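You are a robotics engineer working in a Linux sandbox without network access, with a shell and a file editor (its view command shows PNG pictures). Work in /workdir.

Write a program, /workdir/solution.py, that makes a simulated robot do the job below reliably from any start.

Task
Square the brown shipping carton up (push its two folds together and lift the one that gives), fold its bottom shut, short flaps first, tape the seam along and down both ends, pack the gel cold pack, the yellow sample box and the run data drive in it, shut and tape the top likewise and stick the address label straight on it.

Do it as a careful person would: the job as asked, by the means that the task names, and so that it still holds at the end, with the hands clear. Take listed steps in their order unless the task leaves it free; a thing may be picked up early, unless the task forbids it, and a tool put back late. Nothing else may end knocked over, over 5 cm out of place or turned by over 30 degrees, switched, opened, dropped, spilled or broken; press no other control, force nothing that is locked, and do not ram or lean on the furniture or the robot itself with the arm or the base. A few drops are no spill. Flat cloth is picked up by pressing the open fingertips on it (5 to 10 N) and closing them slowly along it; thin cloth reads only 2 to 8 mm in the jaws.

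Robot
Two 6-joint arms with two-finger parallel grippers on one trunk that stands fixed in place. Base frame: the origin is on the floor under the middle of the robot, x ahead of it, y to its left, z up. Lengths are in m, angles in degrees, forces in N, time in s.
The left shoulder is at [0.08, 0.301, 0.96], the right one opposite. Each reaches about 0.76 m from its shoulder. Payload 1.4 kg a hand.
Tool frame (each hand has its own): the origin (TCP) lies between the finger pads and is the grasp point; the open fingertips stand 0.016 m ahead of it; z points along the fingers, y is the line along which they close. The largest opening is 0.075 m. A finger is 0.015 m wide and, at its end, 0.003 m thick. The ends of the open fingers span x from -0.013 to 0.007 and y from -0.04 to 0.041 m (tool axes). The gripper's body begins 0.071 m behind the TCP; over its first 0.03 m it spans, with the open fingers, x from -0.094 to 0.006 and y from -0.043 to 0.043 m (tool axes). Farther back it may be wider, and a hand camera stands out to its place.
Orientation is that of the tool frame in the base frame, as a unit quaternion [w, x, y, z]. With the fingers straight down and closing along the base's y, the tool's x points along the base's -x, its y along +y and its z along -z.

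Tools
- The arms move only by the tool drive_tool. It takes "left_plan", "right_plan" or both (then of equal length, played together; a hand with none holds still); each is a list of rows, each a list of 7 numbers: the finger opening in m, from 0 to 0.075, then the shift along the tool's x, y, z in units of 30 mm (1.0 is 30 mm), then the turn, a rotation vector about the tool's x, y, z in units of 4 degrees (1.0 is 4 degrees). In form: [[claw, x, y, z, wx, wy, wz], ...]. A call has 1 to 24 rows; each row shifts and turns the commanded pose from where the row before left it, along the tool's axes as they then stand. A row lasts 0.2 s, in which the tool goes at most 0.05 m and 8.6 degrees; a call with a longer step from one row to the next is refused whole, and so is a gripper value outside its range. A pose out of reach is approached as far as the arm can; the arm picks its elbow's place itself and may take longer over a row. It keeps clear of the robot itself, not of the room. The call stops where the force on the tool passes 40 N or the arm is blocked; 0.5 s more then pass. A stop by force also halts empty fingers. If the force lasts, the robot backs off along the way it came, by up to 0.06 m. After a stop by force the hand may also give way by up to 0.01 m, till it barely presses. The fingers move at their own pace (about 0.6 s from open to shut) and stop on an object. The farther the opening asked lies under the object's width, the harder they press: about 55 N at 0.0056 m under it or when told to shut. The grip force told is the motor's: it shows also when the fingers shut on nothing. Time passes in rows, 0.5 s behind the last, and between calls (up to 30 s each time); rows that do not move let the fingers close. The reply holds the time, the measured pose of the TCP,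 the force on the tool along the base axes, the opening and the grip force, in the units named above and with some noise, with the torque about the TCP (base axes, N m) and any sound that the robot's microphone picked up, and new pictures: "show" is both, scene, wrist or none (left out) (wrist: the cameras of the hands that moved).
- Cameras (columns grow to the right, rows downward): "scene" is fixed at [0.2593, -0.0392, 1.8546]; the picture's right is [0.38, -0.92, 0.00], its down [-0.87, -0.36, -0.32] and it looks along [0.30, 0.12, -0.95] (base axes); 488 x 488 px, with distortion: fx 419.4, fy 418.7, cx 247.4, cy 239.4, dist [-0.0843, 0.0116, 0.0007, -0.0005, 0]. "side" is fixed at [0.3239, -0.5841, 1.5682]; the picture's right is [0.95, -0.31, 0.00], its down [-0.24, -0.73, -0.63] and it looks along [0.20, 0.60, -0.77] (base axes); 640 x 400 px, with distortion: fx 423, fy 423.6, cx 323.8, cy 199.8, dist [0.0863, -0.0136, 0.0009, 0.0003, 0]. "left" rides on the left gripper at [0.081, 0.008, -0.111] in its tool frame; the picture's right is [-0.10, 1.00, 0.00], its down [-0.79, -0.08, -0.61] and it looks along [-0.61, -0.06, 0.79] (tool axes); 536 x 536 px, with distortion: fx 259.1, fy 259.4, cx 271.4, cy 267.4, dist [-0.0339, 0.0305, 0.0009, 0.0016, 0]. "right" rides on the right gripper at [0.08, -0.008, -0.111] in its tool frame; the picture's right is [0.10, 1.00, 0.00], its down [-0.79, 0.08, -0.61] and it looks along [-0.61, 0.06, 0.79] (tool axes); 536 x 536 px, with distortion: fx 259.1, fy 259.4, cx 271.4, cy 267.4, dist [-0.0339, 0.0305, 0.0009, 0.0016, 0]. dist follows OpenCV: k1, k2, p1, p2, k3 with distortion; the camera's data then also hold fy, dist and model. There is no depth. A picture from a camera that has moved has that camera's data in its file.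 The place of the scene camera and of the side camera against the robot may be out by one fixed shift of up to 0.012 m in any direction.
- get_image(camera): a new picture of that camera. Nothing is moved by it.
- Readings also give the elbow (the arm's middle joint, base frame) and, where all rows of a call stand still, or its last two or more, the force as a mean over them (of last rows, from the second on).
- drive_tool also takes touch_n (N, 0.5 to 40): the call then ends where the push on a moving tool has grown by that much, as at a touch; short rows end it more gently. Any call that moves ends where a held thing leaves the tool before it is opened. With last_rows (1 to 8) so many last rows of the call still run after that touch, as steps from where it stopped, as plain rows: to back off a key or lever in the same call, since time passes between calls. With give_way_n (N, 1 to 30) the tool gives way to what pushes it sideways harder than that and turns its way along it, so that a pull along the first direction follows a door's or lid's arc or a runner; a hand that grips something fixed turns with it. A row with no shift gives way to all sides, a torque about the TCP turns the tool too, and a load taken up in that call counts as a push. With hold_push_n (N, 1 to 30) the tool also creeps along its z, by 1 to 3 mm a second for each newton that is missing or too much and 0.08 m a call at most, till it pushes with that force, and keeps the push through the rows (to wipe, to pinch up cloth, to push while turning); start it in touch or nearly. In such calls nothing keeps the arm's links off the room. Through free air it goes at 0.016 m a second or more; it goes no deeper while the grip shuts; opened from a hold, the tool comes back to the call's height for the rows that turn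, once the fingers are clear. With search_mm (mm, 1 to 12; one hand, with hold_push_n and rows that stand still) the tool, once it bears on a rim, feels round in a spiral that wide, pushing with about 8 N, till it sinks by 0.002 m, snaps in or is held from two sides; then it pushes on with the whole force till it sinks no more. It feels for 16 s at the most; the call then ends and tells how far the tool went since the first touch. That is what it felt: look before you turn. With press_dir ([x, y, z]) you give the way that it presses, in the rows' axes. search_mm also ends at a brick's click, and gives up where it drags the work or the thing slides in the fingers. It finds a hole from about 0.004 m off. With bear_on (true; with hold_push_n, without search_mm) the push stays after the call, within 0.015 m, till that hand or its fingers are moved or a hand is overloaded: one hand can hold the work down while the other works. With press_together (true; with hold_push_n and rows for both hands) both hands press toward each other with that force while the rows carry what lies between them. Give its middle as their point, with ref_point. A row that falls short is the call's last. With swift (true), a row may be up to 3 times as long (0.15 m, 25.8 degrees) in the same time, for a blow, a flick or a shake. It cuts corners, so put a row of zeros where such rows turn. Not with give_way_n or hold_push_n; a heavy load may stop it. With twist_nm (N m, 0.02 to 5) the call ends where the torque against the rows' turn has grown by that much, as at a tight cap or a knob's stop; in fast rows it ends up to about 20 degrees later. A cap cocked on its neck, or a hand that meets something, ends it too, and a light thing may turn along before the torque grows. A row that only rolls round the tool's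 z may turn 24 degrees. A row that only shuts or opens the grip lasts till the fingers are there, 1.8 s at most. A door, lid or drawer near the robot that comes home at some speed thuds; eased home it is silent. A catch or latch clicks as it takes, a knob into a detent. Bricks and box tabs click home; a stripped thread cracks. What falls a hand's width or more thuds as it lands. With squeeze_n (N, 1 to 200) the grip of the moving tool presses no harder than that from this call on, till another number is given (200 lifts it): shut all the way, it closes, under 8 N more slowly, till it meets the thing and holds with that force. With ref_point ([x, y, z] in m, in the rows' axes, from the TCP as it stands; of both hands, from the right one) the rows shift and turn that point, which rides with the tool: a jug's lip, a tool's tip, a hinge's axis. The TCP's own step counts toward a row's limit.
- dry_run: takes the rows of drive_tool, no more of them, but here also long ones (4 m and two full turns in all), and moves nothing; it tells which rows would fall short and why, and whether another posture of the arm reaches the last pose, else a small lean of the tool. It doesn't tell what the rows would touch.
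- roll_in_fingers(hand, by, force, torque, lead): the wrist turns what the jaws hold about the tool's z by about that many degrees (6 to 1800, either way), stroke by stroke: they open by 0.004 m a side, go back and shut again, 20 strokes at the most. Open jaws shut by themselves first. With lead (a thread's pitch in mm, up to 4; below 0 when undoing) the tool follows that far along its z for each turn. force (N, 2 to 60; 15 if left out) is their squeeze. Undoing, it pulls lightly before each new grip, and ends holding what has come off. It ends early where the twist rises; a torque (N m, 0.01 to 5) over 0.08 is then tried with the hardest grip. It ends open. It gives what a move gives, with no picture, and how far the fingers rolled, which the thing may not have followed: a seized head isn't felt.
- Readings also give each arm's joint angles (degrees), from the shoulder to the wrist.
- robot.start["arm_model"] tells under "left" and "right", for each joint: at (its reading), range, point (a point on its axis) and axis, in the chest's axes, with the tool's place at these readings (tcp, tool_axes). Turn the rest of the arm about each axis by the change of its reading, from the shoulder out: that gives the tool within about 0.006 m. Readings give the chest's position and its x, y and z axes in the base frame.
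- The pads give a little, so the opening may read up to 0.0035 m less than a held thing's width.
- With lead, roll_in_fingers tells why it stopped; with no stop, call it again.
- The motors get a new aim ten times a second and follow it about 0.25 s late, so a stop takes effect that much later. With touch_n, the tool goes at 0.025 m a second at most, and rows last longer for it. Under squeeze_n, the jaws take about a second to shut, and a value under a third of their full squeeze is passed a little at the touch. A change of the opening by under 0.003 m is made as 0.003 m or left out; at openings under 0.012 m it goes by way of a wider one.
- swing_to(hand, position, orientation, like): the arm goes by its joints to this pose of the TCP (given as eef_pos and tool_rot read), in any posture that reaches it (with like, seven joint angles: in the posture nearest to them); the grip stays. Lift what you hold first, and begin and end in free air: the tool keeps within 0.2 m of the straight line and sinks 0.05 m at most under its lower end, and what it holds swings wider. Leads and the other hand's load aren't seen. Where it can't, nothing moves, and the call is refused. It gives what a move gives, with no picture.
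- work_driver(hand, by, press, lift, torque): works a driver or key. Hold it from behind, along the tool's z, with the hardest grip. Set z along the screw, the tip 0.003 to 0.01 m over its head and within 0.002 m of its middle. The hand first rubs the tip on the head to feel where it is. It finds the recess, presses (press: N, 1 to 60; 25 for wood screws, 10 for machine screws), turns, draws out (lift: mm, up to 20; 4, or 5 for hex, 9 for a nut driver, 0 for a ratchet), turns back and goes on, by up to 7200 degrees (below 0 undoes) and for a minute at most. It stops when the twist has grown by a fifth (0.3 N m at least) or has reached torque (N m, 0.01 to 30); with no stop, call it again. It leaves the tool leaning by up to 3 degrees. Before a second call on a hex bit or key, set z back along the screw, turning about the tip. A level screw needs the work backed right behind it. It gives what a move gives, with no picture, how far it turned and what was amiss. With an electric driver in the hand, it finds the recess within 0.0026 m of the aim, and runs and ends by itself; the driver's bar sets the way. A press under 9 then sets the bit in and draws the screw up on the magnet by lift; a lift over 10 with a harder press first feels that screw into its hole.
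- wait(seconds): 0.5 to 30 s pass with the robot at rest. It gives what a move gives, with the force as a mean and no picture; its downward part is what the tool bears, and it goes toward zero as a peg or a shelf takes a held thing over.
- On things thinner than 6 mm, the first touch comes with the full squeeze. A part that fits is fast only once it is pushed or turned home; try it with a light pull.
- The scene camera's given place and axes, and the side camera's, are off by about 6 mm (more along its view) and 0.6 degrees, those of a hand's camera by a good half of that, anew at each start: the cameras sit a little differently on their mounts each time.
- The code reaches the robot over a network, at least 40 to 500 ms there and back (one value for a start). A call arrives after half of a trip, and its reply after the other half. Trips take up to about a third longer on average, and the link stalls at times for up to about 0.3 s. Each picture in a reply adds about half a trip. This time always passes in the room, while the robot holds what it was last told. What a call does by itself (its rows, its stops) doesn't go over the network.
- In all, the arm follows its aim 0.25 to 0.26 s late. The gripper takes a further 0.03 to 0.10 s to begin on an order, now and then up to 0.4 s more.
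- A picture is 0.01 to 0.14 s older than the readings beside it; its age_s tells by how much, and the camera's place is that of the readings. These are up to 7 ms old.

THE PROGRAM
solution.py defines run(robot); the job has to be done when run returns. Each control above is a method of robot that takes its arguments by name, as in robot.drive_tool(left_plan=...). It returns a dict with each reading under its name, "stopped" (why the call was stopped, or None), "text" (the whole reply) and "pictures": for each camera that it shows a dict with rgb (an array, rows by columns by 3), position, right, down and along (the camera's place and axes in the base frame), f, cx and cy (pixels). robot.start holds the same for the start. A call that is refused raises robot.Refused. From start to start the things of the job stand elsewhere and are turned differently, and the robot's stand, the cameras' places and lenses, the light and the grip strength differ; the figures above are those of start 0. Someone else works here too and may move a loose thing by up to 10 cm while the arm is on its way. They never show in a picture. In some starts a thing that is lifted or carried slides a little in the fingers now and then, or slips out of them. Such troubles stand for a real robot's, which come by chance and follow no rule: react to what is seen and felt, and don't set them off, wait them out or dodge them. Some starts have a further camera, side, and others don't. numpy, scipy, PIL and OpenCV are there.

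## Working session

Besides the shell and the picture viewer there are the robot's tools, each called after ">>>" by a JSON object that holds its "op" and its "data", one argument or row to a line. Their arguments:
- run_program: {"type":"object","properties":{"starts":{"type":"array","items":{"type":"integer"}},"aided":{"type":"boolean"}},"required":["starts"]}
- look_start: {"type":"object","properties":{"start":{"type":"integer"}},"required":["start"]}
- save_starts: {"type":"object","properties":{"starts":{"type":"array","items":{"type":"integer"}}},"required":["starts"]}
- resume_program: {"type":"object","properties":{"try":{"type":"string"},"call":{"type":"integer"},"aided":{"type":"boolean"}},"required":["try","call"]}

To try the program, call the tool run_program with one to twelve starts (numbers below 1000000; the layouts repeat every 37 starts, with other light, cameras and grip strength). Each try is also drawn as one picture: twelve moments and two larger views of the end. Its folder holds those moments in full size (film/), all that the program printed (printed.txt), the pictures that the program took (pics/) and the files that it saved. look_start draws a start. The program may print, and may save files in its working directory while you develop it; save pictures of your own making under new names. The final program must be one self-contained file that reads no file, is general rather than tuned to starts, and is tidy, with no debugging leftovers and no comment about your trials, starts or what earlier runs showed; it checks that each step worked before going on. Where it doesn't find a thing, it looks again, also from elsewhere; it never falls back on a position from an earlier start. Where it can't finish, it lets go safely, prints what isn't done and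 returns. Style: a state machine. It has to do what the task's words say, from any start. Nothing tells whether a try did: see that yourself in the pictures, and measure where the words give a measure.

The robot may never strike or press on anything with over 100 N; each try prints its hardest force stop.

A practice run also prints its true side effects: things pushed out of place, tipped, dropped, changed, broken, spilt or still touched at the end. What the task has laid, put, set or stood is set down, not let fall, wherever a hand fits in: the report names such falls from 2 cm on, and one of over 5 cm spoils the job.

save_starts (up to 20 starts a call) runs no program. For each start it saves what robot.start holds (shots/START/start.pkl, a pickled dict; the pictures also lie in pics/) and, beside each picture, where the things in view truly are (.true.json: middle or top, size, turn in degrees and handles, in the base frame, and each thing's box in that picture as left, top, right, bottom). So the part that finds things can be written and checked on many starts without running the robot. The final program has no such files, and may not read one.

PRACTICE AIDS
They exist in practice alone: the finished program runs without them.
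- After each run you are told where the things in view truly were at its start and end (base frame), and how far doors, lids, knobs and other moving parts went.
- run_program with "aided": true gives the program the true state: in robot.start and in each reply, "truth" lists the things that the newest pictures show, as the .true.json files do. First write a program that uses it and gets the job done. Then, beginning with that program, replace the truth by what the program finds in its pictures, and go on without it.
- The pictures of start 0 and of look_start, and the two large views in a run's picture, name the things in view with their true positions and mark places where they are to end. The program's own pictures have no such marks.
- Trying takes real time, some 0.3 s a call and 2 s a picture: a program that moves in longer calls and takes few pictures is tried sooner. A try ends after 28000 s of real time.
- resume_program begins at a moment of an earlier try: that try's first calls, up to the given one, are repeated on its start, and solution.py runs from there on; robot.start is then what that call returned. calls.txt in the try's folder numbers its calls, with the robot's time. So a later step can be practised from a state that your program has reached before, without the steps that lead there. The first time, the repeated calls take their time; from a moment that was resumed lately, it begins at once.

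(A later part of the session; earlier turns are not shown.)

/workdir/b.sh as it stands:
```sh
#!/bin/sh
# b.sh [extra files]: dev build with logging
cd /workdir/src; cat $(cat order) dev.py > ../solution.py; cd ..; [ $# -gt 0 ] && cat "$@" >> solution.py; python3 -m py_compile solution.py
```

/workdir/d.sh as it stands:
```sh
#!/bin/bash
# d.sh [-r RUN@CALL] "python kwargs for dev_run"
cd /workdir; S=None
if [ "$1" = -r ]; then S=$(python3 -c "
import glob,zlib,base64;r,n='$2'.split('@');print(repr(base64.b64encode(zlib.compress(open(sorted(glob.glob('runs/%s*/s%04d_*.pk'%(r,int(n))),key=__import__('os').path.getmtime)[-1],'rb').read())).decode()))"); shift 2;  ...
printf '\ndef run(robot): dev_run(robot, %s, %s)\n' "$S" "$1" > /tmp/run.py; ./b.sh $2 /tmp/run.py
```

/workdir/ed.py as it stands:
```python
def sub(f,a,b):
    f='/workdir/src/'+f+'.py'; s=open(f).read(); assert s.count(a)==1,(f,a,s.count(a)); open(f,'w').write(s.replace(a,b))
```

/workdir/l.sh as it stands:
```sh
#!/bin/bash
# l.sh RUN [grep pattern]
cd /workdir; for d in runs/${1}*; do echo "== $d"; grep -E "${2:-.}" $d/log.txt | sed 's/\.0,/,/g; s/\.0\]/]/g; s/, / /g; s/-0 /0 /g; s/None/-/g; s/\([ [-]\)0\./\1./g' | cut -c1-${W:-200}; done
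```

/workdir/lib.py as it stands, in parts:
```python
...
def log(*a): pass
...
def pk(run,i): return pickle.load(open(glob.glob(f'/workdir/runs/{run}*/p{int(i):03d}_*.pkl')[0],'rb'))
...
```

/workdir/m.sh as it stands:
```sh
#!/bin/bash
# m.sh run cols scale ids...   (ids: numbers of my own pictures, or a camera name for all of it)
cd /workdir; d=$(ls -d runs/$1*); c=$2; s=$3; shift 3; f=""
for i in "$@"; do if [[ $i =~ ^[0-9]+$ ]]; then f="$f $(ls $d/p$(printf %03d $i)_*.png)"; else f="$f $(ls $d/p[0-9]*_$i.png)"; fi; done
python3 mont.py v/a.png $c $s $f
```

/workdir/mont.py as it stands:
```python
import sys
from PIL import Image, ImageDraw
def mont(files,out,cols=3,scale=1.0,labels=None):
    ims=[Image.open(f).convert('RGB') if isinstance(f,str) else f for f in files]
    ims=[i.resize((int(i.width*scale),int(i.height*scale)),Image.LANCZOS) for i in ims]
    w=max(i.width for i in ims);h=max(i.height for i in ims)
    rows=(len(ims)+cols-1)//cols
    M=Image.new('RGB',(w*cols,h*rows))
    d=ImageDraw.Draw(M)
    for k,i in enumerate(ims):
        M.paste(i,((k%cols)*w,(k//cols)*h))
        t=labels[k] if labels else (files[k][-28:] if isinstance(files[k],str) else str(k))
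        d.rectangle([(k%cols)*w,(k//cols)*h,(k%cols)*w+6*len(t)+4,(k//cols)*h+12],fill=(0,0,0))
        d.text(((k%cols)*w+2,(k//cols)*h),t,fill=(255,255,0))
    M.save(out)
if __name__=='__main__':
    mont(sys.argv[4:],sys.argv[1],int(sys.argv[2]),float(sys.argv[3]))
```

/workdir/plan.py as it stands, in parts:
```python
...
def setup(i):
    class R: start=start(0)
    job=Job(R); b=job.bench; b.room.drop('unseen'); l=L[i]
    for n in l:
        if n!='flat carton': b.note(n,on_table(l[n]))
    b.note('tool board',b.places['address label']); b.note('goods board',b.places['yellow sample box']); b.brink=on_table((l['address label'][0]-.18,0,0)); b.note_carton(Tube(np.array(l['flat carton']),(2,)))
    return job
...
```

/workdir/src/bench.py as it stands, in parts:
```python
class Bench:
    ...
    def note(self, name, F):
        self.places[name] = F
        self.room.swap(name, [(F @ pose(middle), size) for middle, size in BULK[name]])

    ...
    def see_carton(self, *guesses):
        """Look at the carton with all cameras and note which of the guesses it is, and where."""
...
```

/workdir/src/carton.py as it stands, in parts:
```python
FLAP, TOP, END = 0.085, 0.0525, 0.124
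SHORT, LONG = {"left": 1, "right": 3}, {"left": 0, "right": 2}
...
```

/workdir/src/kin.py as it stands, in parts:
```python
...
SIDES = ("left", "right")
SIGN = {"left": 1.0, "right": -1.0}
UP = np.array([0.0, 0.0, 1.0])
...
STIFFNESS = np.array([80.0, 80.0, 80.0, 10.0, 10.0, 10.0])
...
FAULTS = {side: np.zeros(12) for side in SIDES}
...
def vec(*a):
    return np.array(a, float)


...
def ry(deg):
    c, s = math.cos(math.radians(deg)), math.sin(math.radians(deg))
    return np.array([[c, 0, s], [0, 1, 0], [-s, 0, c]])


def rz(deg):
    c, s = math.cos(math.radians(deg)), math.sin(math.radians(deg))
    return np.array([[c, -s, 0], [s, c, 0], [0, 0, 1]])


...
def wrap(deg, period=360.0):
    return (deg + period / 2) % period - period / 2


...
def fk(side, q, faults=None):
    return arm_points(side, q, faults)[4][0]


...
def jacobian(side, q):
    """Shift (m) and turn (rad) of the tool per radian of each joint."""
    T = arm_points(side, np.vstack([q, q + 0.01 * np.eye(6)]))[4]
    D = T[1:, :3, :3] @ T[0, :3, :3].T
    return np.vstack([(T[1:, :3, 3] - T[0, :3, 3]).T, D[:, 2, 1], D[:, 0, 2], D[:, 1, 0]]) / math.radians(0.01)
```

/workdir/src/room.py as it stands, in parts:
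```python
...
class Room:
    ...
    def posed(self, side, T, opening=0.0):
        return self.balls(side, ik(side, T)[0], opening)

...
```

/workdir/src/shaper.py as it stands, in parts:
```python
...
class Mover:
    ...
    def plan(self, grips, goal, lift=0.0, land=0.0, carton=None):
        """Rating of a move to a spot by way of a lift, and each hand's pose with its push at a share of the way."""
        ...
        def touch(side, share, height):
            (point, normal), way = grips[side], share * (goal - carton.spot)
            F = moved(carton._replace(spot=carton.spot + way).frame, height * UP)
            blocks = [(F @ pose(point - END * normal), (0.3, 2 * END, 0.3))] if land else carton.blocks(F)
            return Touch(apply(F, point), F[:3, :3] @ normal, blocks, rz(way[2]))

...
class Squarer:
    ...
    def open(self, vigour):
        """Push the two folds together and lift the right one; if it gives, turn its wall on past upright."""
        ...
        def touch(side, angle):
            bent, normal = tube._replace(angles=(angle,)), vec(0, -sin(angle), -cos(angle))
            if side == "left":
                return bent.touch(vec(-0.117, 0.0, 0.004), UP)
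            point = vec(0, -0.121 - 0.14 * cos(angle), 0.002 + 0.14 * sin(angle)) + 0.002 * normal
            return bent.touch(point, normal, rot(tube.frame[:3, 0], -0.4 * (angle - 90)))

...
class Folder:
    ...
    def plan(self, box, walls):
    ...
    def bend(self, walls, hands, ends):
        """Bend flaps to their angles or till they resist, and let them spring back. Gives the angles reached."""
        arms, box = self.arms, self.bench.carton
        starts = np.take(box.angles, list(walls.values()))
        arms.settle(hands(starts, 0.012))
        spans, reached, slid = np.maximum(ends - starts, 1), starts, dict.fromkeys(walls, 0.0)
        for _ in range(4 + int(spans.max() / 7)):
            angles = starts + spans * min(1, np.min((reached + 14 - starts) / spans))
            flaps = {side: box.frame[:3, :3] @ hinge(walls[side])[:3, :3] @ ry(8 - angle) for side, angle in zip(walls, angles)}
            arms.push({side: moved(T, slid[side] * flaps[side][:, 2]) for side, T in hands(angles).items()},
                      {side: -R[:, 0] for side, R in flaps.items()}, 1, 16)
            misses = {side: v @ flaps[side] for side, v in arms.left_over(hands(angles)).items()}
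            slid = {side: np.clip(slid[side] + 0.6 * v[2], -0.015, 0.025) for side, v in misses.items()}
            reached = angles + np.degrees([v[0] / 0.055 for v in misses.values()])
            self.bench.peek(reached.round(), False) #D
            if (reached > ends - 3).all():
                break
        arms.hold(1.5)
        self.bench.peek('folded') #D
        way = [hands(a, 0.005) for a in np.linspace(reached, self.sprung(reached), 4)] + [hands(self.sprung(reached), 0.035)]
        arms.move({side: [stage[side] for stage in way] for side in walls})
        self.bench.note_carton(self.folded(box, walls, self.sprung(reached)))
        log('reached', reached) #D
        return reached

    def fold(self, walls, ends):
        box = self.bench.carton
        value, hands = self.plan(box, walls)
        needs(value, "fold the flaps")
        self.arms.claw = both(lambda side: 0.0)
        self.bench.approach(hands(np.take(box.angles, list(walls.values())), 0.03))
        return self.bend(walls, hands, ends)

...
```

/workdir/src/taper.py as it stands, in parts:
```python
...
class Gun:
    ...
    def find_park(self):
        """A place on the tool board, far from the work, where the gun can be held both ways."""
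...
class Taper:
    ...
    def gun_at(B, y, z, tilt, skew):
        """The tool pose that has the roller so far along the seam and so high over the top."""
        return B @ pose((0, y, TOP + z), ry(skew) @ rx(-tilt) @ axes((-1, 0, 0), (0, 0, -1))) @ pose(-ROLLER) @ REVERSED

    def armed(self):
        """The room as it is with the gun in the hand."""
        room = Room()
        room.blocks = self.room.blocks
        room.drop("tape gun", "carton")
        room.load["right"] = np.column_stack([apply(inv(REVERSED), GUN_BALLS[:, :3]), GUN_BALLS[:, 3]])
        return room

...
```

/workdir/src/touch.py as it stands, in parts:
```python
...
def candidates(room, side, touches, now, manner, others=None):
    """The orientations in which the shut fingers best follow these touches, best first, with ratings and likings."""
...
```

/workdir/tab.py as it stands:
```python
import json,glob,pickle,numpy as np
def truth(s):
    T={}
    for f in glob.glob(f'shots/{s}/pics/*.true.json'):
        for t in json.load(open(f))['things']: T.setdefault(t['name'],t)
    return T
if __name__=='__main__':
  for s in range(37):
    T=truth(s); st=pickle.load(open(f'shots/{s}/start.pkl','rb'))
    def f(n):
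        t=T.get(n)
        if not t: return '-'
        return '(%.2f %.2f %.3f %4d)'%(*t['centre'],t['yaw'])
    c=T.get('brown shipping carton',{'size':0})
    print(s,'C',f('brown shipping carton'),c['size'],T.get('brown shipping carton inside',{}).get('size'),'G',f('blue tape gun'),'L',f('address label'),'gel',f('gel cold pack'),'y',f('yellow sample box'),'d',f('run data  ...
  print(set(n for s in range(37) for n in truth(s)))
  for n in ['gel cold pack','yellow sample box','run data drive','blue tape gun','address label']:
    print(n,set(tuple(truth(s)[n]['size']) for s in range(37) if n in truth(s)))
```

View /workdir/v/a.png

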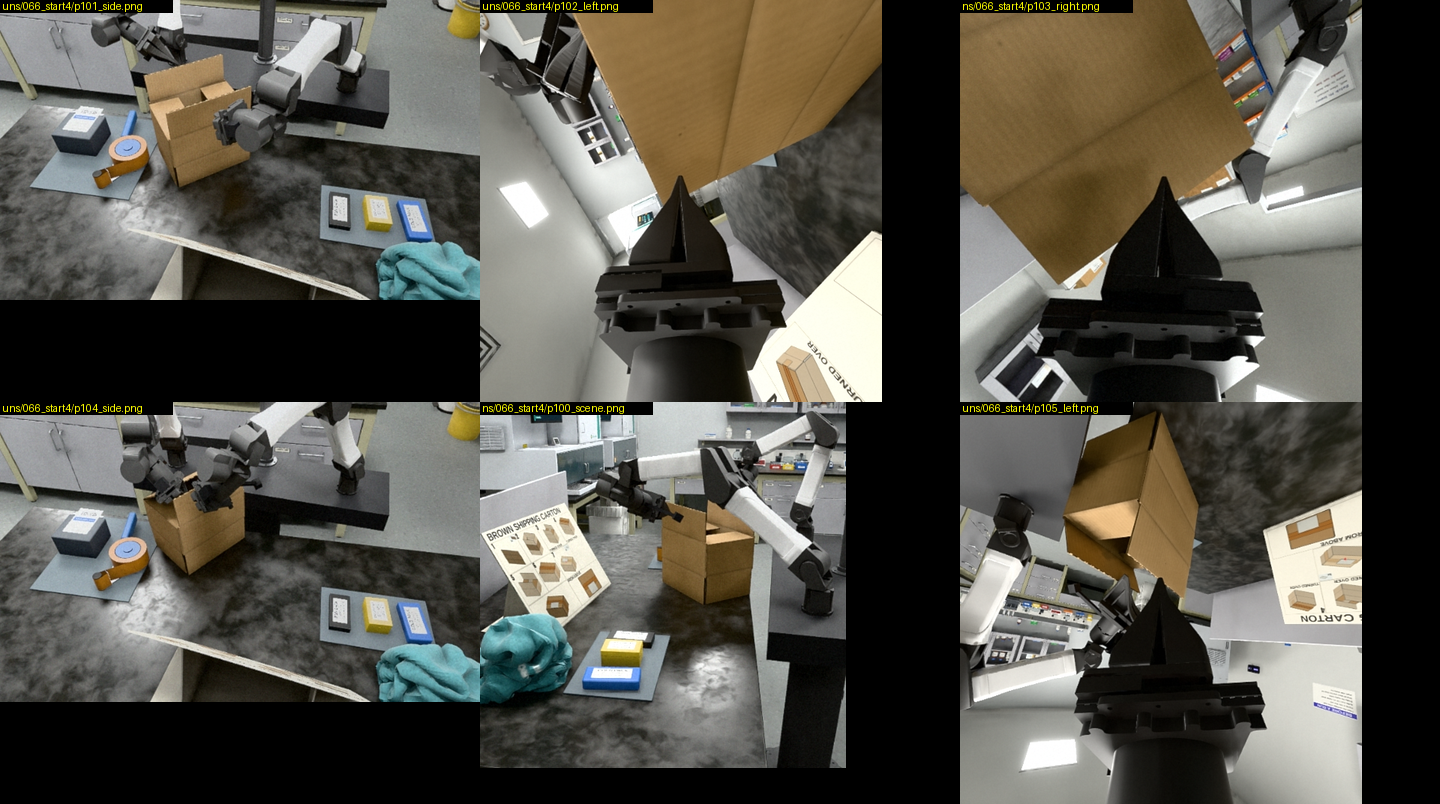

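```bash
cd /workdir && sed -i 's/self.bench.peek(reached.round(), False) #D/self.bench.peek(reached.round()) #D/' src/shaper.py && ./d.sh -r 066_start4@188 "peek=('long_flaps',), stop=('turn_gun','short_flaps')"
```

```text
(no output)
```

>>> {"op": "resume_program", "data": {
  "try": "066_start4",
  "call": 188,
  "aided": true
}}

```text
start 4: the program ran to its end; ended at 441 s after 58 calls; force stops 0; side effects: none; picture: runs/067_start4/film.png
truly, at the start (base frame, m): brown shipping carton middle [0.413, 0.067, 0.742], turned -55.0 degrees; gel cold pack middle [0.467, 0.517, 0.757], turned -168.0 degrees; brown shipping carton inside top [0.376, 0.041, 0.828], turned -55.0 degrees; yellow sample box middle [0.476, 0.425, 0.765], turned -171.0 degrees; run data drive middle [0.485, 0.333, 0.754], turned -175.0 degrees; address label middle [0.399, -0.475, 0.821], turned -84.0 degrees; brown shipping carton front bottom flap middle [0.336, 0.013, 0.742], turned to 0.0 degrees (shut 90.0, open 0.0); brown shipping carton left bottom flap middle [0.319, 0.044, 0.749], turned to 0.0 degrees (shut 90.0, open 0.0); brown shipping carton back bottom flap middle [0.434, -0.126, 0.752], turned to 0.0 degrees (shut 90.0, open 0.0); outgoing goods board middle [0.476, 0.425, 0.742], turned -174.0 degrees; brown shipping carton left top flap middle [0.466, 0.148, 0.749], turned to 0.0 degrees (shut 90.0, open 0.0); brown shipping carton left wall middle [0.392, 0.096, 0.749], turned to 2.0 degrees (shut 90.0, open 0.0); brown shipping carton front top flap middle [0.489, 0.121, 0.742], turned to 0.0 degrees (shut 90.0, open 0.0); brown shipping carton back wall middle [0.511, -0.072, 0.752], turned to 178.0 degrees (shut 90.0, open 0.0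); blue tape gun middle [0.427, -0.317, 0.774], turned 16.0 degrees; brown shipping carton back top flap middle [0.587, -0.018, 0.752], turned to 0.0 degrees (shut 90.0, open 0.0)
truly, at the end (base frame, m): brown shipping carton middle [0.305, -0.152, 0.876], turned -46.0 degrees; gel cold pack middle [0.467, 0.517, 0.757], turned -168.0 degrees; yellow sample box middle [0.476, 0.425, 0.765], turned -171.0 degrees; run data drive middle [0.485, 0.333, 0.754], turned -175.0 degrees; address label middle [0.399, -0.475, 0.821], turned -84.0 degrees; brown shipping carton front bottom flap middle [0.33, -0.129, 0.954], turned to 52.2 degrees (shut 90.0, open 0.0); brown shipping carton right bottom flap middle [0.426, -0.151, 0.922], turned to 92.0 degrees (shut 90.0, open 0.0); brown shipping carton left bottom flap middle [0.315, -0.039, 0.923], turned to 90.1 degrees (shut 90.0, open 0.0); brown shipping carton back bottom flap middle [0.411, -0.06, 0.954], turned to 50.7 degrees (shut 90.0, open 0.0); brown shipping carton right wall middle [0.454, -0.183, 0.876], turned to 87.7 degrees (shut 90.0, open 0.0); brown shipping carton left wall middle [0.286, -0.006, 0.876], turned to 87.7 degrees (shut 90.0, open 0.0); brown shipping carton back wall middle [0.435, -0.037, 0.876], turned to 92.3 degrees (shut 90.0, open 0.0); brown shipping carton front top flap middle [0.305, -0.152, 0.783], turned to -0.2 degrees (shut 90.0, open 0.0); brown shipping carton right top flap middle [0.454, -0.183, 0.787], turned to -0.0 degrees (shut 90.0, open 0.0); brown shipping carton left top flap middle [0.286, -0.006, 0.787], turned to 0.1 degrees (shut 90.0, open 0.0); brown shipping carton back top flap middle [0.434, -0.039, 0.783], turned to 2.2 degrees (shut 90.0, open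 0.0)
truly, parts that move: brown shipping carton front bottom flap turns from 90 (shut) to 0 (open) degrees: 0 at the start, -1.3 to 90.3 on the way, 52.2 at the end; brown shipping carton left bottom flap turns from 90 (shut) to 0 (open) degrees: 0 at the start, 0 to 154.8 on the way, 90.1 at the end; brown shipping carton back bottom flap turns from 90 (shut) to 0 (open) degrees: 0 at the start, -8.9 to 88.1 on the way, 50.7 at the end; brown shipping carton left top flap turns from 90 (shut) to 0 (open) degrees: 0 at the start, 0 to 0.1 on the way, 0.1 at the end; brown shipping carton left wall turns from 90 (shut) to 0 (open) degrees: 2 at the start, 2 to 91.4 on the way, 87.7 at the end; brown shipping carton front top flap turns from 90 (shut) to 0 (open) degrees: 0 at the start, -1.1 to 1.8 on the way, -0.2 at the end; brown shipping carton back wall turns from 90 (shut) to 0 (open) degrees: 178 at the start, 88.6 to 178 on the way, 92.3 at the end; brown shipping carton back top flap turns from 90 (shut) to 0 (open) degrees: 0 at the start, 0 to 3.9 on the way, 2.2 at the end
```

```bash
cd /workdir; W=170 ./l.sh 067 | grep -v "^rating\|^glance" | head -90
```

```text
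== runs/067_start4
STATE long_flaps #188 sim 347 real 0 cpu 1
station [.37 -.09 42] .948
   conveyed l [-159 57 36] [2 -4 0] r [-44 -160 32] [-3 5 2] p94 in [.369 -.09 .936 44] tilt 92 wall 88 b [90 92 -1 -2] t [0 0 1 -]
   landed l [-159 56 27] [3 -5 0] r [-42 -161 23] [-3 5 2] p95 in [.369 -.09 .936 44] tilt 91 wall 88 b [90 92 -1 -2] t [0 0 1 -]
SEE p99 Inverted [.37 -.097 44.516] [-1 94 -2 96] .78 | in [.368 -.092 .921 45] tilt 90 wall 88 b [90 92 -1 -1] t [- 0 1 0]
   [7 1] l [83 -8 116] [-2 1 -1] r [-92 6 108] [2 1 -1] p104 in [.364 -.097 .921 44] tilt 90 wall 88 b [90 92 4 4] t [0 0 1 0]
   [10 11] l [81 -8 113] [-4 0 -1] r [-82 9 108] [4 0 -1] p105 in [.366 -.094 .921 44] tilt 90 wall 88 b [90 92 10 8] t [- 0 1 1]
   [13 21] l [77 -10 112] [-6 0 -2] r [-72 8 107] [5 0 -2] p106 in [.367 -.093 .921 44] tilt 90 wall 88 b [90 92 18 12] t [- 0 1 2]
   [20 24] l [69 -7 111] [-8 -1 -3] r [-68 7 106] [6 0 -3] p107 in [.367 -.093 .921 44] tilt 90 wall 88 b [90 92 22 19] t [- 0 1 2]
   [35 33] l [54 -6 106] [-7 0 -3] r [-60 6 102] [6 0 -4] p108 in [.366 -.094 .921 44] tilt 90 wall 88 b [90 92 31 33] t [- 0 1 2]
   [47 47] l [44 -6 98] [-5 0 -5] r [-48 6 93] [5 0 -5] p109 in [.366 -.094 .921 44] tilt 90 wall 88 b [90 92 46 46] t [- 0 1 2]
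   [60 62] l [36 -6 87] [-4 0 -5] r [-39 5 80] [4 0 -5] p110 in [.366 -.094 .921 44] tilt 90 wall 88 b [90 92 60 59] t [- 0 1 2]
   [72 73] l [31 -6 74] [-3 0 -6] r [-32 6 71] [4 0 -6] p111 in [.367 -.093 .921 44] tilt 90 wall 88 b [90 92 72 73] t [- 0 0 3]
   [86 90] l [29 -6 60] [-1 0 -5] r [-28 6 55] [3 -1 -6] p112 in [.368 -.092 .921 44] tilt 90 wall 88 b [90 92 88 86] t [- 0 0 3]
   [88 92] l [30 -5 58] [-1 -1 -5] r [-27 6 53] [3 0 -7] p113 in [.369 -.091 .921 44] tilt 90 wall 88 b [90 92 90 88] t [- 0 -1 4]
   folded l [30 -5 58] [-1 -1 -5] r [-27 5 54] [3 0 -7] p114 in [.369 -.091 .921 44] tilt 90 wall 88 b [90 92 90 88] t [- 0 -1 4]
reached [87.791 91.637]
SEE p118 Inverted [.369 -.091 42.93] [50 94 51 96] .74 | in [.368 -.093 .921 44] tilt 90 wall 88 b [90 92 52 51] t [0 0 0 2]
STATE turn_gun #246 sim 438 real 218 cpu 5
END turn_gun #246 real 218
```

```bash
cd /workdir && ./p <<'E'
from lib import *
for d in sorted(glob.glob('runs/05[5-9]*')+glob.glob('runs/06[0-9]*')):
    L=open(d+'/log.txt').read().split('\n')
    for i,l in enumerate(L):
        if l.startswith('rating fold') and [m for m in L[:i] if m.startswith('STATE')][-1].startswith('STATE long'):
            g=[m for m in L[i:i+8] if m.startswith('glance')]; s=[m for m in L[i:i+38] if m.startswith('SEE')]
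            if not g: continue
            p=pk(d[5:],int(g[0].split()[2][1:])); FAULTS.update(p['faults']); c=p['T']['inside']; B=rz(wrap(c['yaw']+60,180)+30)
            o=[]
            for k in SIDES:
                q=np.delete(p['r'][k+'_joint angles'],2); T=fk(k,q); J=jacobian(k,q)[:3]; C=B.T@J@np.diag(1/STIFFNESS)@J.T@B*1000
                o+=[k[0],(-SIGN[k]*B[:,0]@T[:3,:3]).round(1),'z',(B.T@T[:3,2]).round(1),'C',C[[0,0,2],[0,2,2]].round(1)]
            print(d[5:],*o,s[0].split(' b ')[-1][:18] if s else '')
E
sed -n '/^2[01][0-9] /p' runs/066_start4/calls.txt | cut -c1-150 | tail -12; ls runs/066_start4/film | tr '\n' ' '
```

```text
057_start3 l [-0.6 -0.4  0.7] z [-0.7 -0.5 -0.5] C [ 4.5 -0.7  4.7] r [-0.3  0.1  1. ] z [ 1.   0.2 -0.2] C [1.1 0.4 3.6] [82, 76, 1, 3] t [
057_start3 l [-0.5 -0.5  0.8] z [-0.8 -0.4 -0.5] C [ 4.2 -1.1  4. ] r [-0.2  0.2  1. ] z [ 1.   0.1 -0.2] C [0.9 1.  4.5] [87, 87, 48, 48]
060_start1 l [ 0.6 -0.2  0.8] z [-0.8 -0.5 -0.4] C [ 3.6 -0.9  5.7] r [-0.4  0.4  0.9] z [ 0.9 -0.  -0.5] C [1.9 2.1 4.9] [93, 92, 7, 42] t 
060_start2 l [ 0.7 -0.4  0.6] z [-0.6 -0.7 -0.4] C [ 4.7 -0.7  6. ] r [-0.4  0.3  0.9] z [ 0.9 -0.  -0.5] C [2.2 2.3 5.4] [91, 90, 4, 38] t 
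060_start9 l [-0.3 -0.6  0.8] z [-0.8 -0.5 -0.4] C [ 5.5 -0.9  6.2] r [-0.5  0.1  0.9] z [ 0.9  0.3 -0.3] C [0.8 0.7 3.4] [90, 95, 52, 52] t
066_start4 l [ 0.5 -0.4  0.8] z [-0.8 -0.5 -0.3] C [ 3.9 -1.1  5.7] r [-0.5 -0.2  0.8] z [ 0.8  0.5 -0.3] C [1.4 1.1 3.2] [90, 92, 28, 3] t 
067_start4 l [ 0.5 -0.4  0.8] z [-0.8 -0.5 -0.3] C [ 3.9 -1.1  5.7] r [-0.5 -0.2  0.8] z [ 0.8  0.5 -0.3] C [1.4 1.1 3.2] [90, 92, 52, 51] t
208 388.6 s get_image
209 395.0 s drive_tool
210 400.3 s drive_tool
211 400.7 s get_image
212 401.4 s get_image
213 402.2 s get_image
214 402.9 s get_image
215 404.8 s drive_tool
216 405.9 s drive_tool
217 407.4 s drive_tool
218 408.8 s drive_tool
219 410.2 s drive_tool
00_260s.png 01_284s.png 02_297s.png 03_326s.png 04_346s.png 05_373s.png 06_388s.png 07_423s.png 08_434s.png 09_462s.png 10_472s.png 11_488s.png 
```

```bash
cd /workdir && sed -i 's/self.bench.peek(reached.round()) #D/self.bench.peek(reached.round(), False) #D/' src/shaper.py && python3 - <<'E'
from ed import sub
sub('shaper','radius = np.interp(angle, (0, 30, 90, 130), (0.066, 0.063, 0.05 if walls is SHORT else 0.06, 0.05))','radius = np.interp(angle, (0, 25, 60, 90), (0.066, 0.066, 0.06, 0.05) if walls is SHORT else (0.068, 0.073, 0.072, 0.062))')
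sub('shaper','''        for _ in range(4 + int(spans.max() / 7)):
            angles = starts + spans * min(1, np.min((reached + 14 - starts) / spans))''','''        for _ in range(6 + int(spans.max() / 7)):
            angles = starts + spans * min(1, np.min((reached + (11 if 10 < reached.min() < 50 else 14) - starts) / spans))''')
sub('shaper','ry(8 - angle)','ry(10 - angle)')
sub('job','''        reached = self.folder.fold(LONG, vec(90, 90)).min()
        self.bench.see_carton()
        return "turn_gun" if reached > 70 else "short_flaps"
''','''        if min(self.bench.carton.angles[::2]) > 36:
            return "turn_gun"
        self.folder.fold(LONG, vec(90, 90))
        return "long_flaps" if max(self.bench.see_carton().angles[::2]) > 15 else "short_flaps"
''')
E
./d.sh -r 066_start4@188 "peek=('long_flaps','tape','turn_over')"
```

```text
(no output)
```

>>> {"op": "resume_program", "data": {
  "try": "066_start4",
  "call": 188,
  "aided": true
}}

```text
start 4: the program ran to its end; ended at 824 s after 319 calls; force stops 0; side effects: parcel gun is still touched; picture: runs/068_start4/film.png
truly, at the start (base frame, m): brown shipping carton middle [0.413, 0.067, 0.742], turned -55.0 degrees; gel cold pack middle [0.467, 0.517, 0.757], turned -168.0 degrees; brown shipping carton inside top [0.376, 0.041, 0.828], turned -55.0 degrees; yellow sample box middle [0.476, 0.425, 0.765], turned -171.0 degrees; run data drive middle [0.485, 0.333, 0.754], turned -175.0 degrees; address label middle [0.399, -0.475, 0.821], turned -84.0 degrees; brown shipping carton front bottom flap middle [0.336, 0.013, 0.742], turned to 0.0 degrees (shut 90.0, open 0.0); brown shipping carton left bottom flap middle [0.319, 0.044, 0.749], turned to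 0.0 degrees (shut 90.0, open 0.0); brown shipping carton back bottom flap middle [0.434, -0.126, 0.752], turned to 0.0 degrees (shut 90.0, open 0.0); outgoing goods board middle [0.476, 0.425, 0.742], turned -174.0 degrees; brown shipping carton left top flap middle [0.466, 0.148, 0.749], turned to 0.0 degrees (shut 90.0, open 0.0); brown shipping carton left wall middle [0.392, 0.096, 0.749], turned to 2.0 degrees (shut 90.0, open 0.0); brown shipping carton front top flap middle [0.489, 0.121, 0.742], turned to 0.0 degrees (shut 90.0, open 0.0); brown shipping carton back wall middle [0.511, -0.072, 0.752], turned to 178.0 degrees (shut 90.0, open 0.0); blue tape gun middle [0.427, -0.317, 0.774], turned 16.0 degrees; brown shipping carton back top flap middle [0.587, -0.018, 0.752], turned to 0.0 degrees (shut 90.0, open 0.0)
truly, at the end (base frame, m): brown shipping carton middle [0.271, -0.183, 0.876], turned -32.0 degrees; gel cold pack middle [0.467, 0.517, 0.757], turned -168.0 degrees; brown shipping carton inside top [0.316, -0.11, 0.921], turned -32.0 degrees; yellow sample box middle [0.476, 0.425, 0.765], turned -171.0 degrees; run data drive middle [0.485, 0.333, 0.754], turned -175.0 degrees; address label middle [0.399, -0.475, 0.821], turned -84.0 degrees; blue tape gun middle [0.523, -0.244, 1.059], turned 155.0 degrees; brown shipping carton left bottom flap middle [0.251, -0.071, 0.923], turned to 90.0 degrees (shut 90.0, open 0.0); brown shipping carton right bottom flap middle [0.387, -0.151, 0.922], turned to 91.9 degrees (shut 90.0, open 0.0); brown shipping carton left wall middle [0.215, -0.047, 0.876], turned to 87.7 degrees (shut 90.0, open 0.0); brown shipping carton back bottom flap middle [0.345, -0.076, 0.927], turned to 90.3 degrees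 (shut 90.0, open 0.0); brown shipping carton right wall middle [0.423, -0.175, 0.876], turned to 87.7 degrees (shut 90.0, open 0.0); brown shipping carton back wall middle [0.367, -0.039, 0.876], turned to 92.3 degrees (shut 90.0, open 0.0); brown shipping carton front bottom flap middle [0.293, -0.147, 0.927], turned to 90.1 degrees (shut 90.0, open 0.0); brown shipping carton left top flap middle [0.215, -0.047, 0.787], turned to 0.0 degrees (shut 90.0, open 0.0); brown shipping carton right top flap middle [0.423, -0.175, 0.787], turned to 0.0 degrees (shut 90.0, open 0.0)
truly, parts that move: brown shipping carton front bottom flap turns from 90 (shut) to 0 (open) degrees: 0 at the start, -1.3 to 90.3 on the way, 90.1 at the end; brown shipping carton left bottom flap turns from 90 (shut) to 0 (open) degrees: 0 at the start, 0 to 90.2 on the way, 90 at the end; brown shipping carton back bottom flap turns from 90 (shut) to 0 (open) degrees: 0 at the start, -1.5 to 90.3 on the way, 90.3 at the end; brown shipping carton left top flap turns from 90 (shut) to 0 (open) degrees: 0 at the start, 0 to 0.1 on the way, 0 at the end; brown shipping carton left wall turns from 90 (shut) to 0 (open) degrees: 2 at the start, 2 to 88.6 on the way, 87.7 at the end; brown shipping carton front top flap turns from 90 (shut) to 0 (open) degrees: 0 at the start, -0.3 to 1.2 on the way, 0.2 at the end; brown shipping carton back wall turns from 90 (shut) to 0 (open) degrees: 178 at the start, 91.4 to 178 on the way, 92.3 at the end; brown shipping carton back top flap turns from 90 (shut) to 0 (open) degrees: 0 at the start, 0 to 4.9 on the way, 0.6 at the end
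```

```bash
cd /workdir; W=160 ./l.sh 068 | grep -v "^rating\|^glance" | sed 's/ t \[.*//; s/ wall [0-9]*//' | head -90
```

```text
== runs/068_start4
STATE long_flaps #188 sim 347 real 0 cpu 0
station [.37 -.09 42] .948
   conveyed l [-158 59 32] [1 -1 4] r [-44 -159 34] [-2 5 2] p94 in [.371 -.087 .936 43] tilt 95 b [90 92 -1 -2]
   landed l [-159 57 24] [3 -5 1] r [-43 -161 23] [-2 5 2] p95 in [.371 -.087 .936 43] tilt 92 b [90 92 -1 -2]
SEE p99 Inverted [.371 -.095 43.347] [-1 94 -2 94] .78 | in [.369 -.09 .921 44] tilt 90 b [90 92 -1 -1]
   [7 2] l [82 -5 119] [-3 2 -1] r [-90 5 114] [1 0 -0]
   [12 9] l [77 -4 118] [-4 1 -2] r [-83 12 113] [4 0 -1]
   [17 19] l [69 -4 122] [-6 1 -3] r [-70 9 117] [5 0 -2]
   [28 27] l [57 -4 119] [-6 1 -3] r [-61 7 115] [5 0 -2]
   [42 37] l [42 -3 111] [-5 1 -4] r [-50 7 108] [5 0 -4]
   [51 50] l [32 -3 103] [-4 1 -4] r [-39 7 97] [4 -1 -4]
   [62 60] l [24 -3 91] [-3 1 -5] r [-31 7 86] [3 -1 -5]
   [73 72] l [21 -4 76] [-1 1 -5] r [-23 6 74] [3 -1 -6]
   [85 87] l [20 -4 63] [1 1 -5] r [-20 6 59] [1 -1 -6]
   [86 91] l [23 -4 61] [1 1 -6] r [-17 3 56] [1 0 -6]
   [87 92] l [24 -3 59] [1 1 -6] r [-18 3 54] [1 0 -7]
   folded l [24 -3 59] [1 1 -6] r [-18 3 54] [1 0 -7] p104 in [.37 -.092 .921 43] tilt 90 b [90 92 90 86]
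reached [87.399 91.592]
SEE p108 Inverted [.37 -.092 42.772] [49 94 51 94] .76 | in [.369 -.093 .921 44] tilt 90 b [90 92 52 50]
STATE long_flaps #236 sim 430 real 197 cpu 5
station [.37 -.09 42] .948
STATE turn_gun #236 sim 430 real 199 cpu 6
park [.541 -.361 -86.066] 1.0 .165
find tape gun p111 [.339 -.36 15.872] err [-3 0 -0] .54 .58 True
gun width .022
STATE take_gun #255 sim 471 real 293 cpu 8
find tape gun p117 [.541 -.366 -86.088] err [-1 -1 0] .55 .65 True
gun width .022
STATE tape #267 sim 490 real 339 cpu 9
   .07 l [0 82 126] [0 1 1] r [-1 -160 -5] [0 0 -1]
   .05 l [-1 81 107] [0 0 0] r [-1 -160 -5] [0 0 -1]
   .035 l [-2 77 95] [0 0 -1] r [-1 -160 -5] [0 0 -1]
   .02 l [-2 74 81] [0 0 -2] r [-1 -160 -5] [0 0 -1]
   .005 l [-1 74 70] [0 0 -4] r [-1 -160 -5] [0 0 -1]
   -.006 l [-2 73 63] [0 -1 -8] r [-1 -160 -5] [0 0 -1] p125 in [.369 -.093 .921 44] tilt 90 b [90 92 81 81]
   -.006 l [-2 74 57] [0 -1 -9] r [-1 -160 -5] [0 0 -1] p126 in [.369 -.093 .921 44] tilt 90 b [90 92 86 86]
   -.006 l [-1 74 54] [0 0 -9] r [-1 -160 -5] [0 0 -1] p127 in [.369 -.093 .921 44] tilt 90 b [90 92 90 90]
   roll -.136 -.058 -30: 0 l [-1 74 53] [0 0 -9] r [-9 -136 -2] [1 3 -1] p128 in [.368 -.093 .921 44] tilt 90 b [90 92 90 90]
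   roll -.136 -.058 -30: 0 l [-1 75 53] [0 0 -9] r [-1 -134 -2] [1 6 -3] p129 in [.368 -.093 .921 44] tilt 90 b [90 92 90 90]
   roll -.136 -.035 -30: 1 l [-1 75 53] [0 0 -9] r [-2 -133 19] [0 5 -1] p130 in [.368 -.093 .921 44] tilt 90 b [90 92 90 90]
   roll -.136 -.012 -30: 2 l [-1 75 53] [0 0 -9] r [0 -133 41] [0 5 -1] p131 in [.368 -.093 .921 44] tilt 90 b [90 92 90 90]
   roll -.136 -.012 -30: 2 l [-1 75 53] [0 0 -9] r [0 -133 41] [0 5 -1] p132 in [.368 -.093 .921 44] tilt 90 b [90 92 90 90]
   skip -.118 .017 l [-1 75 53] [0 0 -9] r [-1 -117 70] [0 0 -0] p133 in [.368 -.093 .921 44] tilt 90 b [90 92 90 90]
   roll -.118 .012 -30: 1 l [-1 74 53] [0 0 -9] r [-1 -119 65] [0 0 -4] p134 in [.368 -.093 .921 44] tilt 90 b [90 92 90 90]
   roll -.118 .012 -30: 1 l [-1 74 53] [0 0 -9] r [0 -119 64] [0 0 -4] p135 in [.368 -.093 .921 44] tilt 90 b [90 92 90 90]
   roll -.090 .012 -30: 2 l [-1 74 53] [0 0 -9] r [2 -97 65] [0 0 -5] p136 in [.368 -.093 .921 44] tilt 90 b [90 92 90 90]
   roll -.060 .012 -30: 3 l [-1 74 53] [0 0 -9] r [3 -66 65] [0 1 -5] p137 in [.368 -.093 .921 44] tilt 90 b [90 92 90 90]
   roll -.060 .012 -30: 3 l [-1 74 53] [0 0 -9] r [2 -66 64] [0 0 -5] p138 in [.368 -.093 .921 44] tilt 90 b [90 92 90 90]
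   roll -.060 .012 -30: 0 l [62 -79 57] [0 -1 -10] r [-1 -61 64] [-1 0 -4] p139 in [.368 -.093 .921 44] tilt 90 b [90 92 90 90]
   roll -.060 .012 -30: 0 l [62 -79 57] [0 -1 -10] r [1 -61 63] [-1 0 -5] p140 in [.368 -.093 .921 44] tilt 90 b [90 92 90 90]
  >>#318 ['heard: rip rip']
   roll -.030 .012 -16: 1 l [62 -79 57] [0 -1 -10] r [0 -33 65] [0 0 -5] p141 in [.368 -.093 .921 44] tilt 90 b [90 92 90 90]
   roll -.001 .012 -2: 2 l [62 -79 57] [0 -1 -10] r [-3 -3 64] [2 0 -6] p142 in [.368 -.093 .921 44] tilt 90 b [90 92 90 90]
   roll .029 .012 12: 3 l [62 -79 57] [0 -1 -10] r [-3 27 65] [1 0 -6] p143 in [.368 -.093 .921 44] tilt 90 b [90 92 90 90]
   roll .059 .012 26: 4 l [62 -79 57] [0 -1 -10] r [0 54 64] [1 0 -7] p144 in [.368 -.093 .921 44] tilt 90 b [90 92 90 90]
   roll .088 .012 40: 5 l [62 -79 57] [0 -1 -10] r [-1 85 64] [0 0 -5] p145 in [.368 -.093 .921 44] tilt 90 b [90 92 90 90]
   roll .118 .012 54: 6 l [62 -79 57] [0 -1 -10] r [-3 116 63] [1 0 -6] p146 in [.368 -.093 .921 44] tilt 90 b [90 92 90 90]
   roll .118 .012 54: 6 l [62 -79 57] [0 -1 -10] r [-2 116 63] [1 0 -6] p147 in [.368 -.093 .921 44] tilt 90 b [90 92 90 90]
   skip .141 -.012 l [62 -79 57] [0 -1 -10] r [0 143 38] [1 -1 -1] p148 in [.368 -.093 .921 44] tilt 90 b [90 92 90 90]
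   roll .136 -.012 54: 0 l [62 -79 57] [0 0 -10] r [-14 117 44] [0 -3 0] p149 in [.372 -.121 .927 58] tilt 94 b [90 92 90 90]
  >>#339 ["right hand out of reach approached as far as the arm can: row 6 (row 6: the arm would meet the robot's body; short by .008 m and 1.0 degrees)"]
!! again the tape gun missed the carton
SEE p152 Inverted [.37 -.146 63.471] [86 84 87 82] .76 | in [.37 -.137 .923 63] tilt 92 b [90 92 90 90]
STATE tape #346 sim 606 real 704 cpu 11
  >>#347 ['heard: snap']
   .07 l [-1 80 122] [0 0 -0] r [-2 -158 -9] [1 0 -1]
   .05 l [-2 79 104] [0 0 -0] r [-2 -158 -9] [1 0 -1]
   .035 l [-1 78 87] [0 1 1] r [-2 -158 -9] [1 0 -1]
   .02 l [1 82 75] [0 1 1] r [-2 -158 -9] [1 0 -1]
   .005 l [0 81 65] [0 0 -1] r [-2 -158 -9] [1 0 -1]
   -.006 l [-3 79 57] [0 -1 -3] r [-2 -158 -9] [1 0 -1] p157 in [.37 -.138 .924 66] tilt 90 b [90 92 90 90]
   -.006 l [-2 78 56] [0 -2 -5] r [-2 -158 -9] [1 0 -1] p158 in [.37 -.138 .924 66] tilt 90 b [90 92 90 90]
   -.006 l [-2 78 56] [0 -2 -6] r [-2 -158 -9] [1 0 -1] p159 in [.37 -.138 .924 66] tilt 90 b [90 92 90 90]
   roll -.136 -.058 -7: 0 l [-2 78 56] [0 -2 -6] r [-5 -133 -10] [1 3 0] p160 in [.37 -.138 .924 66] tilt 90 b [90 92 90 90]
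   roll -.136 -.058 -7: 0 l [-2 79 55] [0 -2 -6] r [1 -130 -4] [0 5 -1] p161 in [.37 -.138 .924 66] tilt 90 b [90 92 90 90]
   roll -.136 -.035 -7: 0 l [-2 79 55] [0 -2 -6] r [1 -128 19] [0 5 -1] p162 in [.369 -.138 .924 66] tilt 90 b [90 92 90 90]
   roll -.136 -.012 -7: 0 l [-2 79 55] [0 -2 -6] r [1 -127 42] [0 5 -0] p163 in [.369 -.138 .924 66] tilt 90 b [90 92 90 90]
   roll -.136 -.012 -7: 0 l [-2 79 55] [0 -2 -6] r [1 -127 43] [0 5 -1] p164 in [.369 -.138 .924 66] tilt 90 b [90 92 90 90]
   skip -.118 .017 l [-2 79 55] [0 -2 -6] r [-1 -119 70] [0 0 1] p165 in [.369 -.138 .924 66] tilt 90 b [90 92 90 90]
   roll -.118 .012 -7: 0 l [-2 78 56] [0 -2 -6] r [0 -123 65] [-1 0 -3] p166 in [.37 -.139 .924 66] tilt 90 b [90 92 90 90]
   roll -.118 .012 -7: 0 l [-2 78 56] [0 -2 -6] r [0 -133 49] [-1 1 -1] p167 in [.37 -.139 .924 66] tilt 90 b [90 92 90 90]
!! again the tape gun missed the carton
SEE p170 Inverted [.336 -.13 58.716] [85 83 85 82] .83 | in [.336 -.122 .924 58] tilt 92 b [90 92 90 90]
STATE tape #389 sim 666 real 908 cpu 12
   .07 l [0 81 125] [0 0 1] r [-1 -161 -7] [0 0 1]
   .05 l [0 81 108] [0 0 -0] r [-1 -161 -7] [0 0 1]
   .035 l [1 79 89] [0 0 0] r [-1 -161 -7] [0 0 1]
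   .02 l [0 80 75] [0 0 0] r [-1 -161 -7] [0 0 1]
   .005 l [-1 81 61] [0 0 0] r [-1 -161 -7] [0 0 1]
```

```bash
cd /workdir && ./m.sh 068 2 1 140 147 148 149
```

```text
(no output)
```

View /workdir/v/a.png

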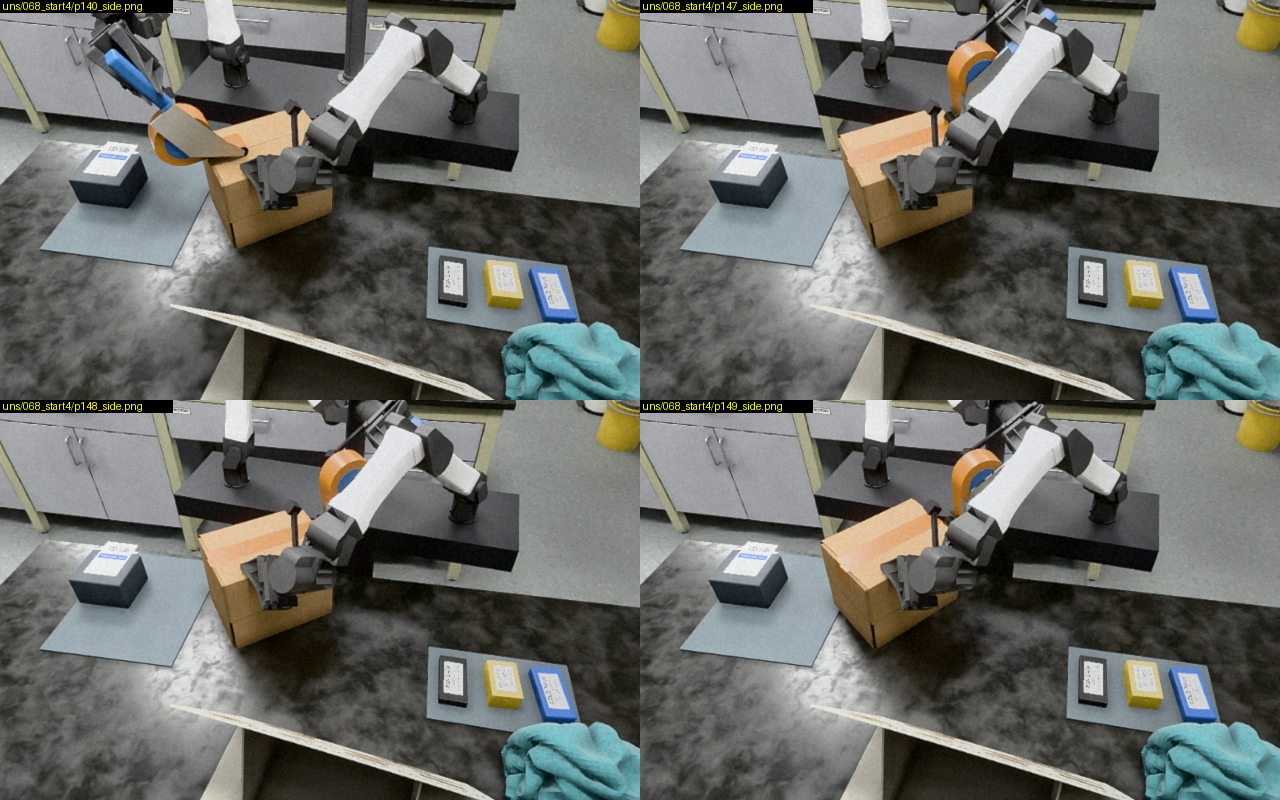

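```bash
cd /workdir && cat > /tmp/k1.py <<'E'
exec(open('/workdir/plan.py').read().split('def one')[0])
job=setup(1); t=job.taper; job.gun.find_park(); job.bench.note('tape gun',job.gun.park)
for C,x in ((Inverted,(.37,-.09,43)),(Inverted,(.40,-.05,54)),(Inverted,(.44,-.08,60)),(Upright,(.40,-.05,54)),(Upright,(.44,-.03,66))):
    box=C(vec(*x),(90,)*4); room,B=t.armed(),box.frame
    v,leans,cl,_=t.plan(box); guns=[room.posed('right',t.gun_at(B,*p,*leans[1]),.022) for p in t.FALL]
    mid=[room.posed('right',t.gun_at(B,-.06+.178*s,.012,*(leans[0]+(leans[1]-leans[0])*s)),.022) for s in (0,.33,.66)]
    print(C.__name__,x,round(v,2),leans)
    for X in (.03,.066):
      print('  ',X,[[round(float(candidates(room,'left',[box.touch(vec(X,y,TOP),UP)]*len(g),cl[:3,:3],cornered,g)[1][0]),1) for y in (.02,-.01,-.04,-.07)] for g in (guns,guns+mid)])
E
python3 /tmp/k1.py
```

```text
Inverted (0.37, -0.09, 43) 0.95 [array([-30.,   0.]), array([54.,  0.])]
   0.03 [[0.5, 0.6, 0.5, 0.3], [0.5, -0.1, 0.5, -0.2]]
   0.066 [[0.9, 1.0, 0.9, 1.0], [0.9, 1.0, 0.9, 1.0]]
Inverted (0.4, -0.05, 54) 1.0 [array([-30.,   0.]), array([60.,  0.])]
   0.03 [[1.0, 1.0, 1.0, 1.0], [0.5, -0.1, 0.6, -0.2]]
   0.066 [[1.0, 1.0, 1.0, 1.0], [1.0, 1.0, 1.0, 1.0]]
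Inverted (0.44, -0.08, 60) 1.0 [array([-30.,   0.]), array([60.,  0.])]
   0.03 [[1.0, 1.0, 1.0, 1.0], [0.5, -0.1, 0.5, -0.2]]
   0.066 [[1.0, 1.0, 1.0, 1.0], [1.0, 1.0, 1.0, 1.0]]
Upright (0.4, -0.05, 54) 0.71 [array([-30.,   0.]), array([54., 12.])]
   0.03 [[0.1, 0.0, 0.2, -0.1], [0.1, -0.3, 0.2, -0.2]]
   0.066 [[0.9, 0.8, 0.7, 0.7], [0.9, 0.8, 0.7, 0.7]]
Upright (0.44, -0.03, 66) 0.9 [array([-18.,   0.]), array([54.,  6.])]
   0.03 [[1.0, 1.0, 1.0, 1.0], [0.4, -0.1, 0.4, -0.1]]
   0.066 [[1.0, 1.0, 1.0, 1.0], [1.0, 1.0, 1.0, 1.0]]
```

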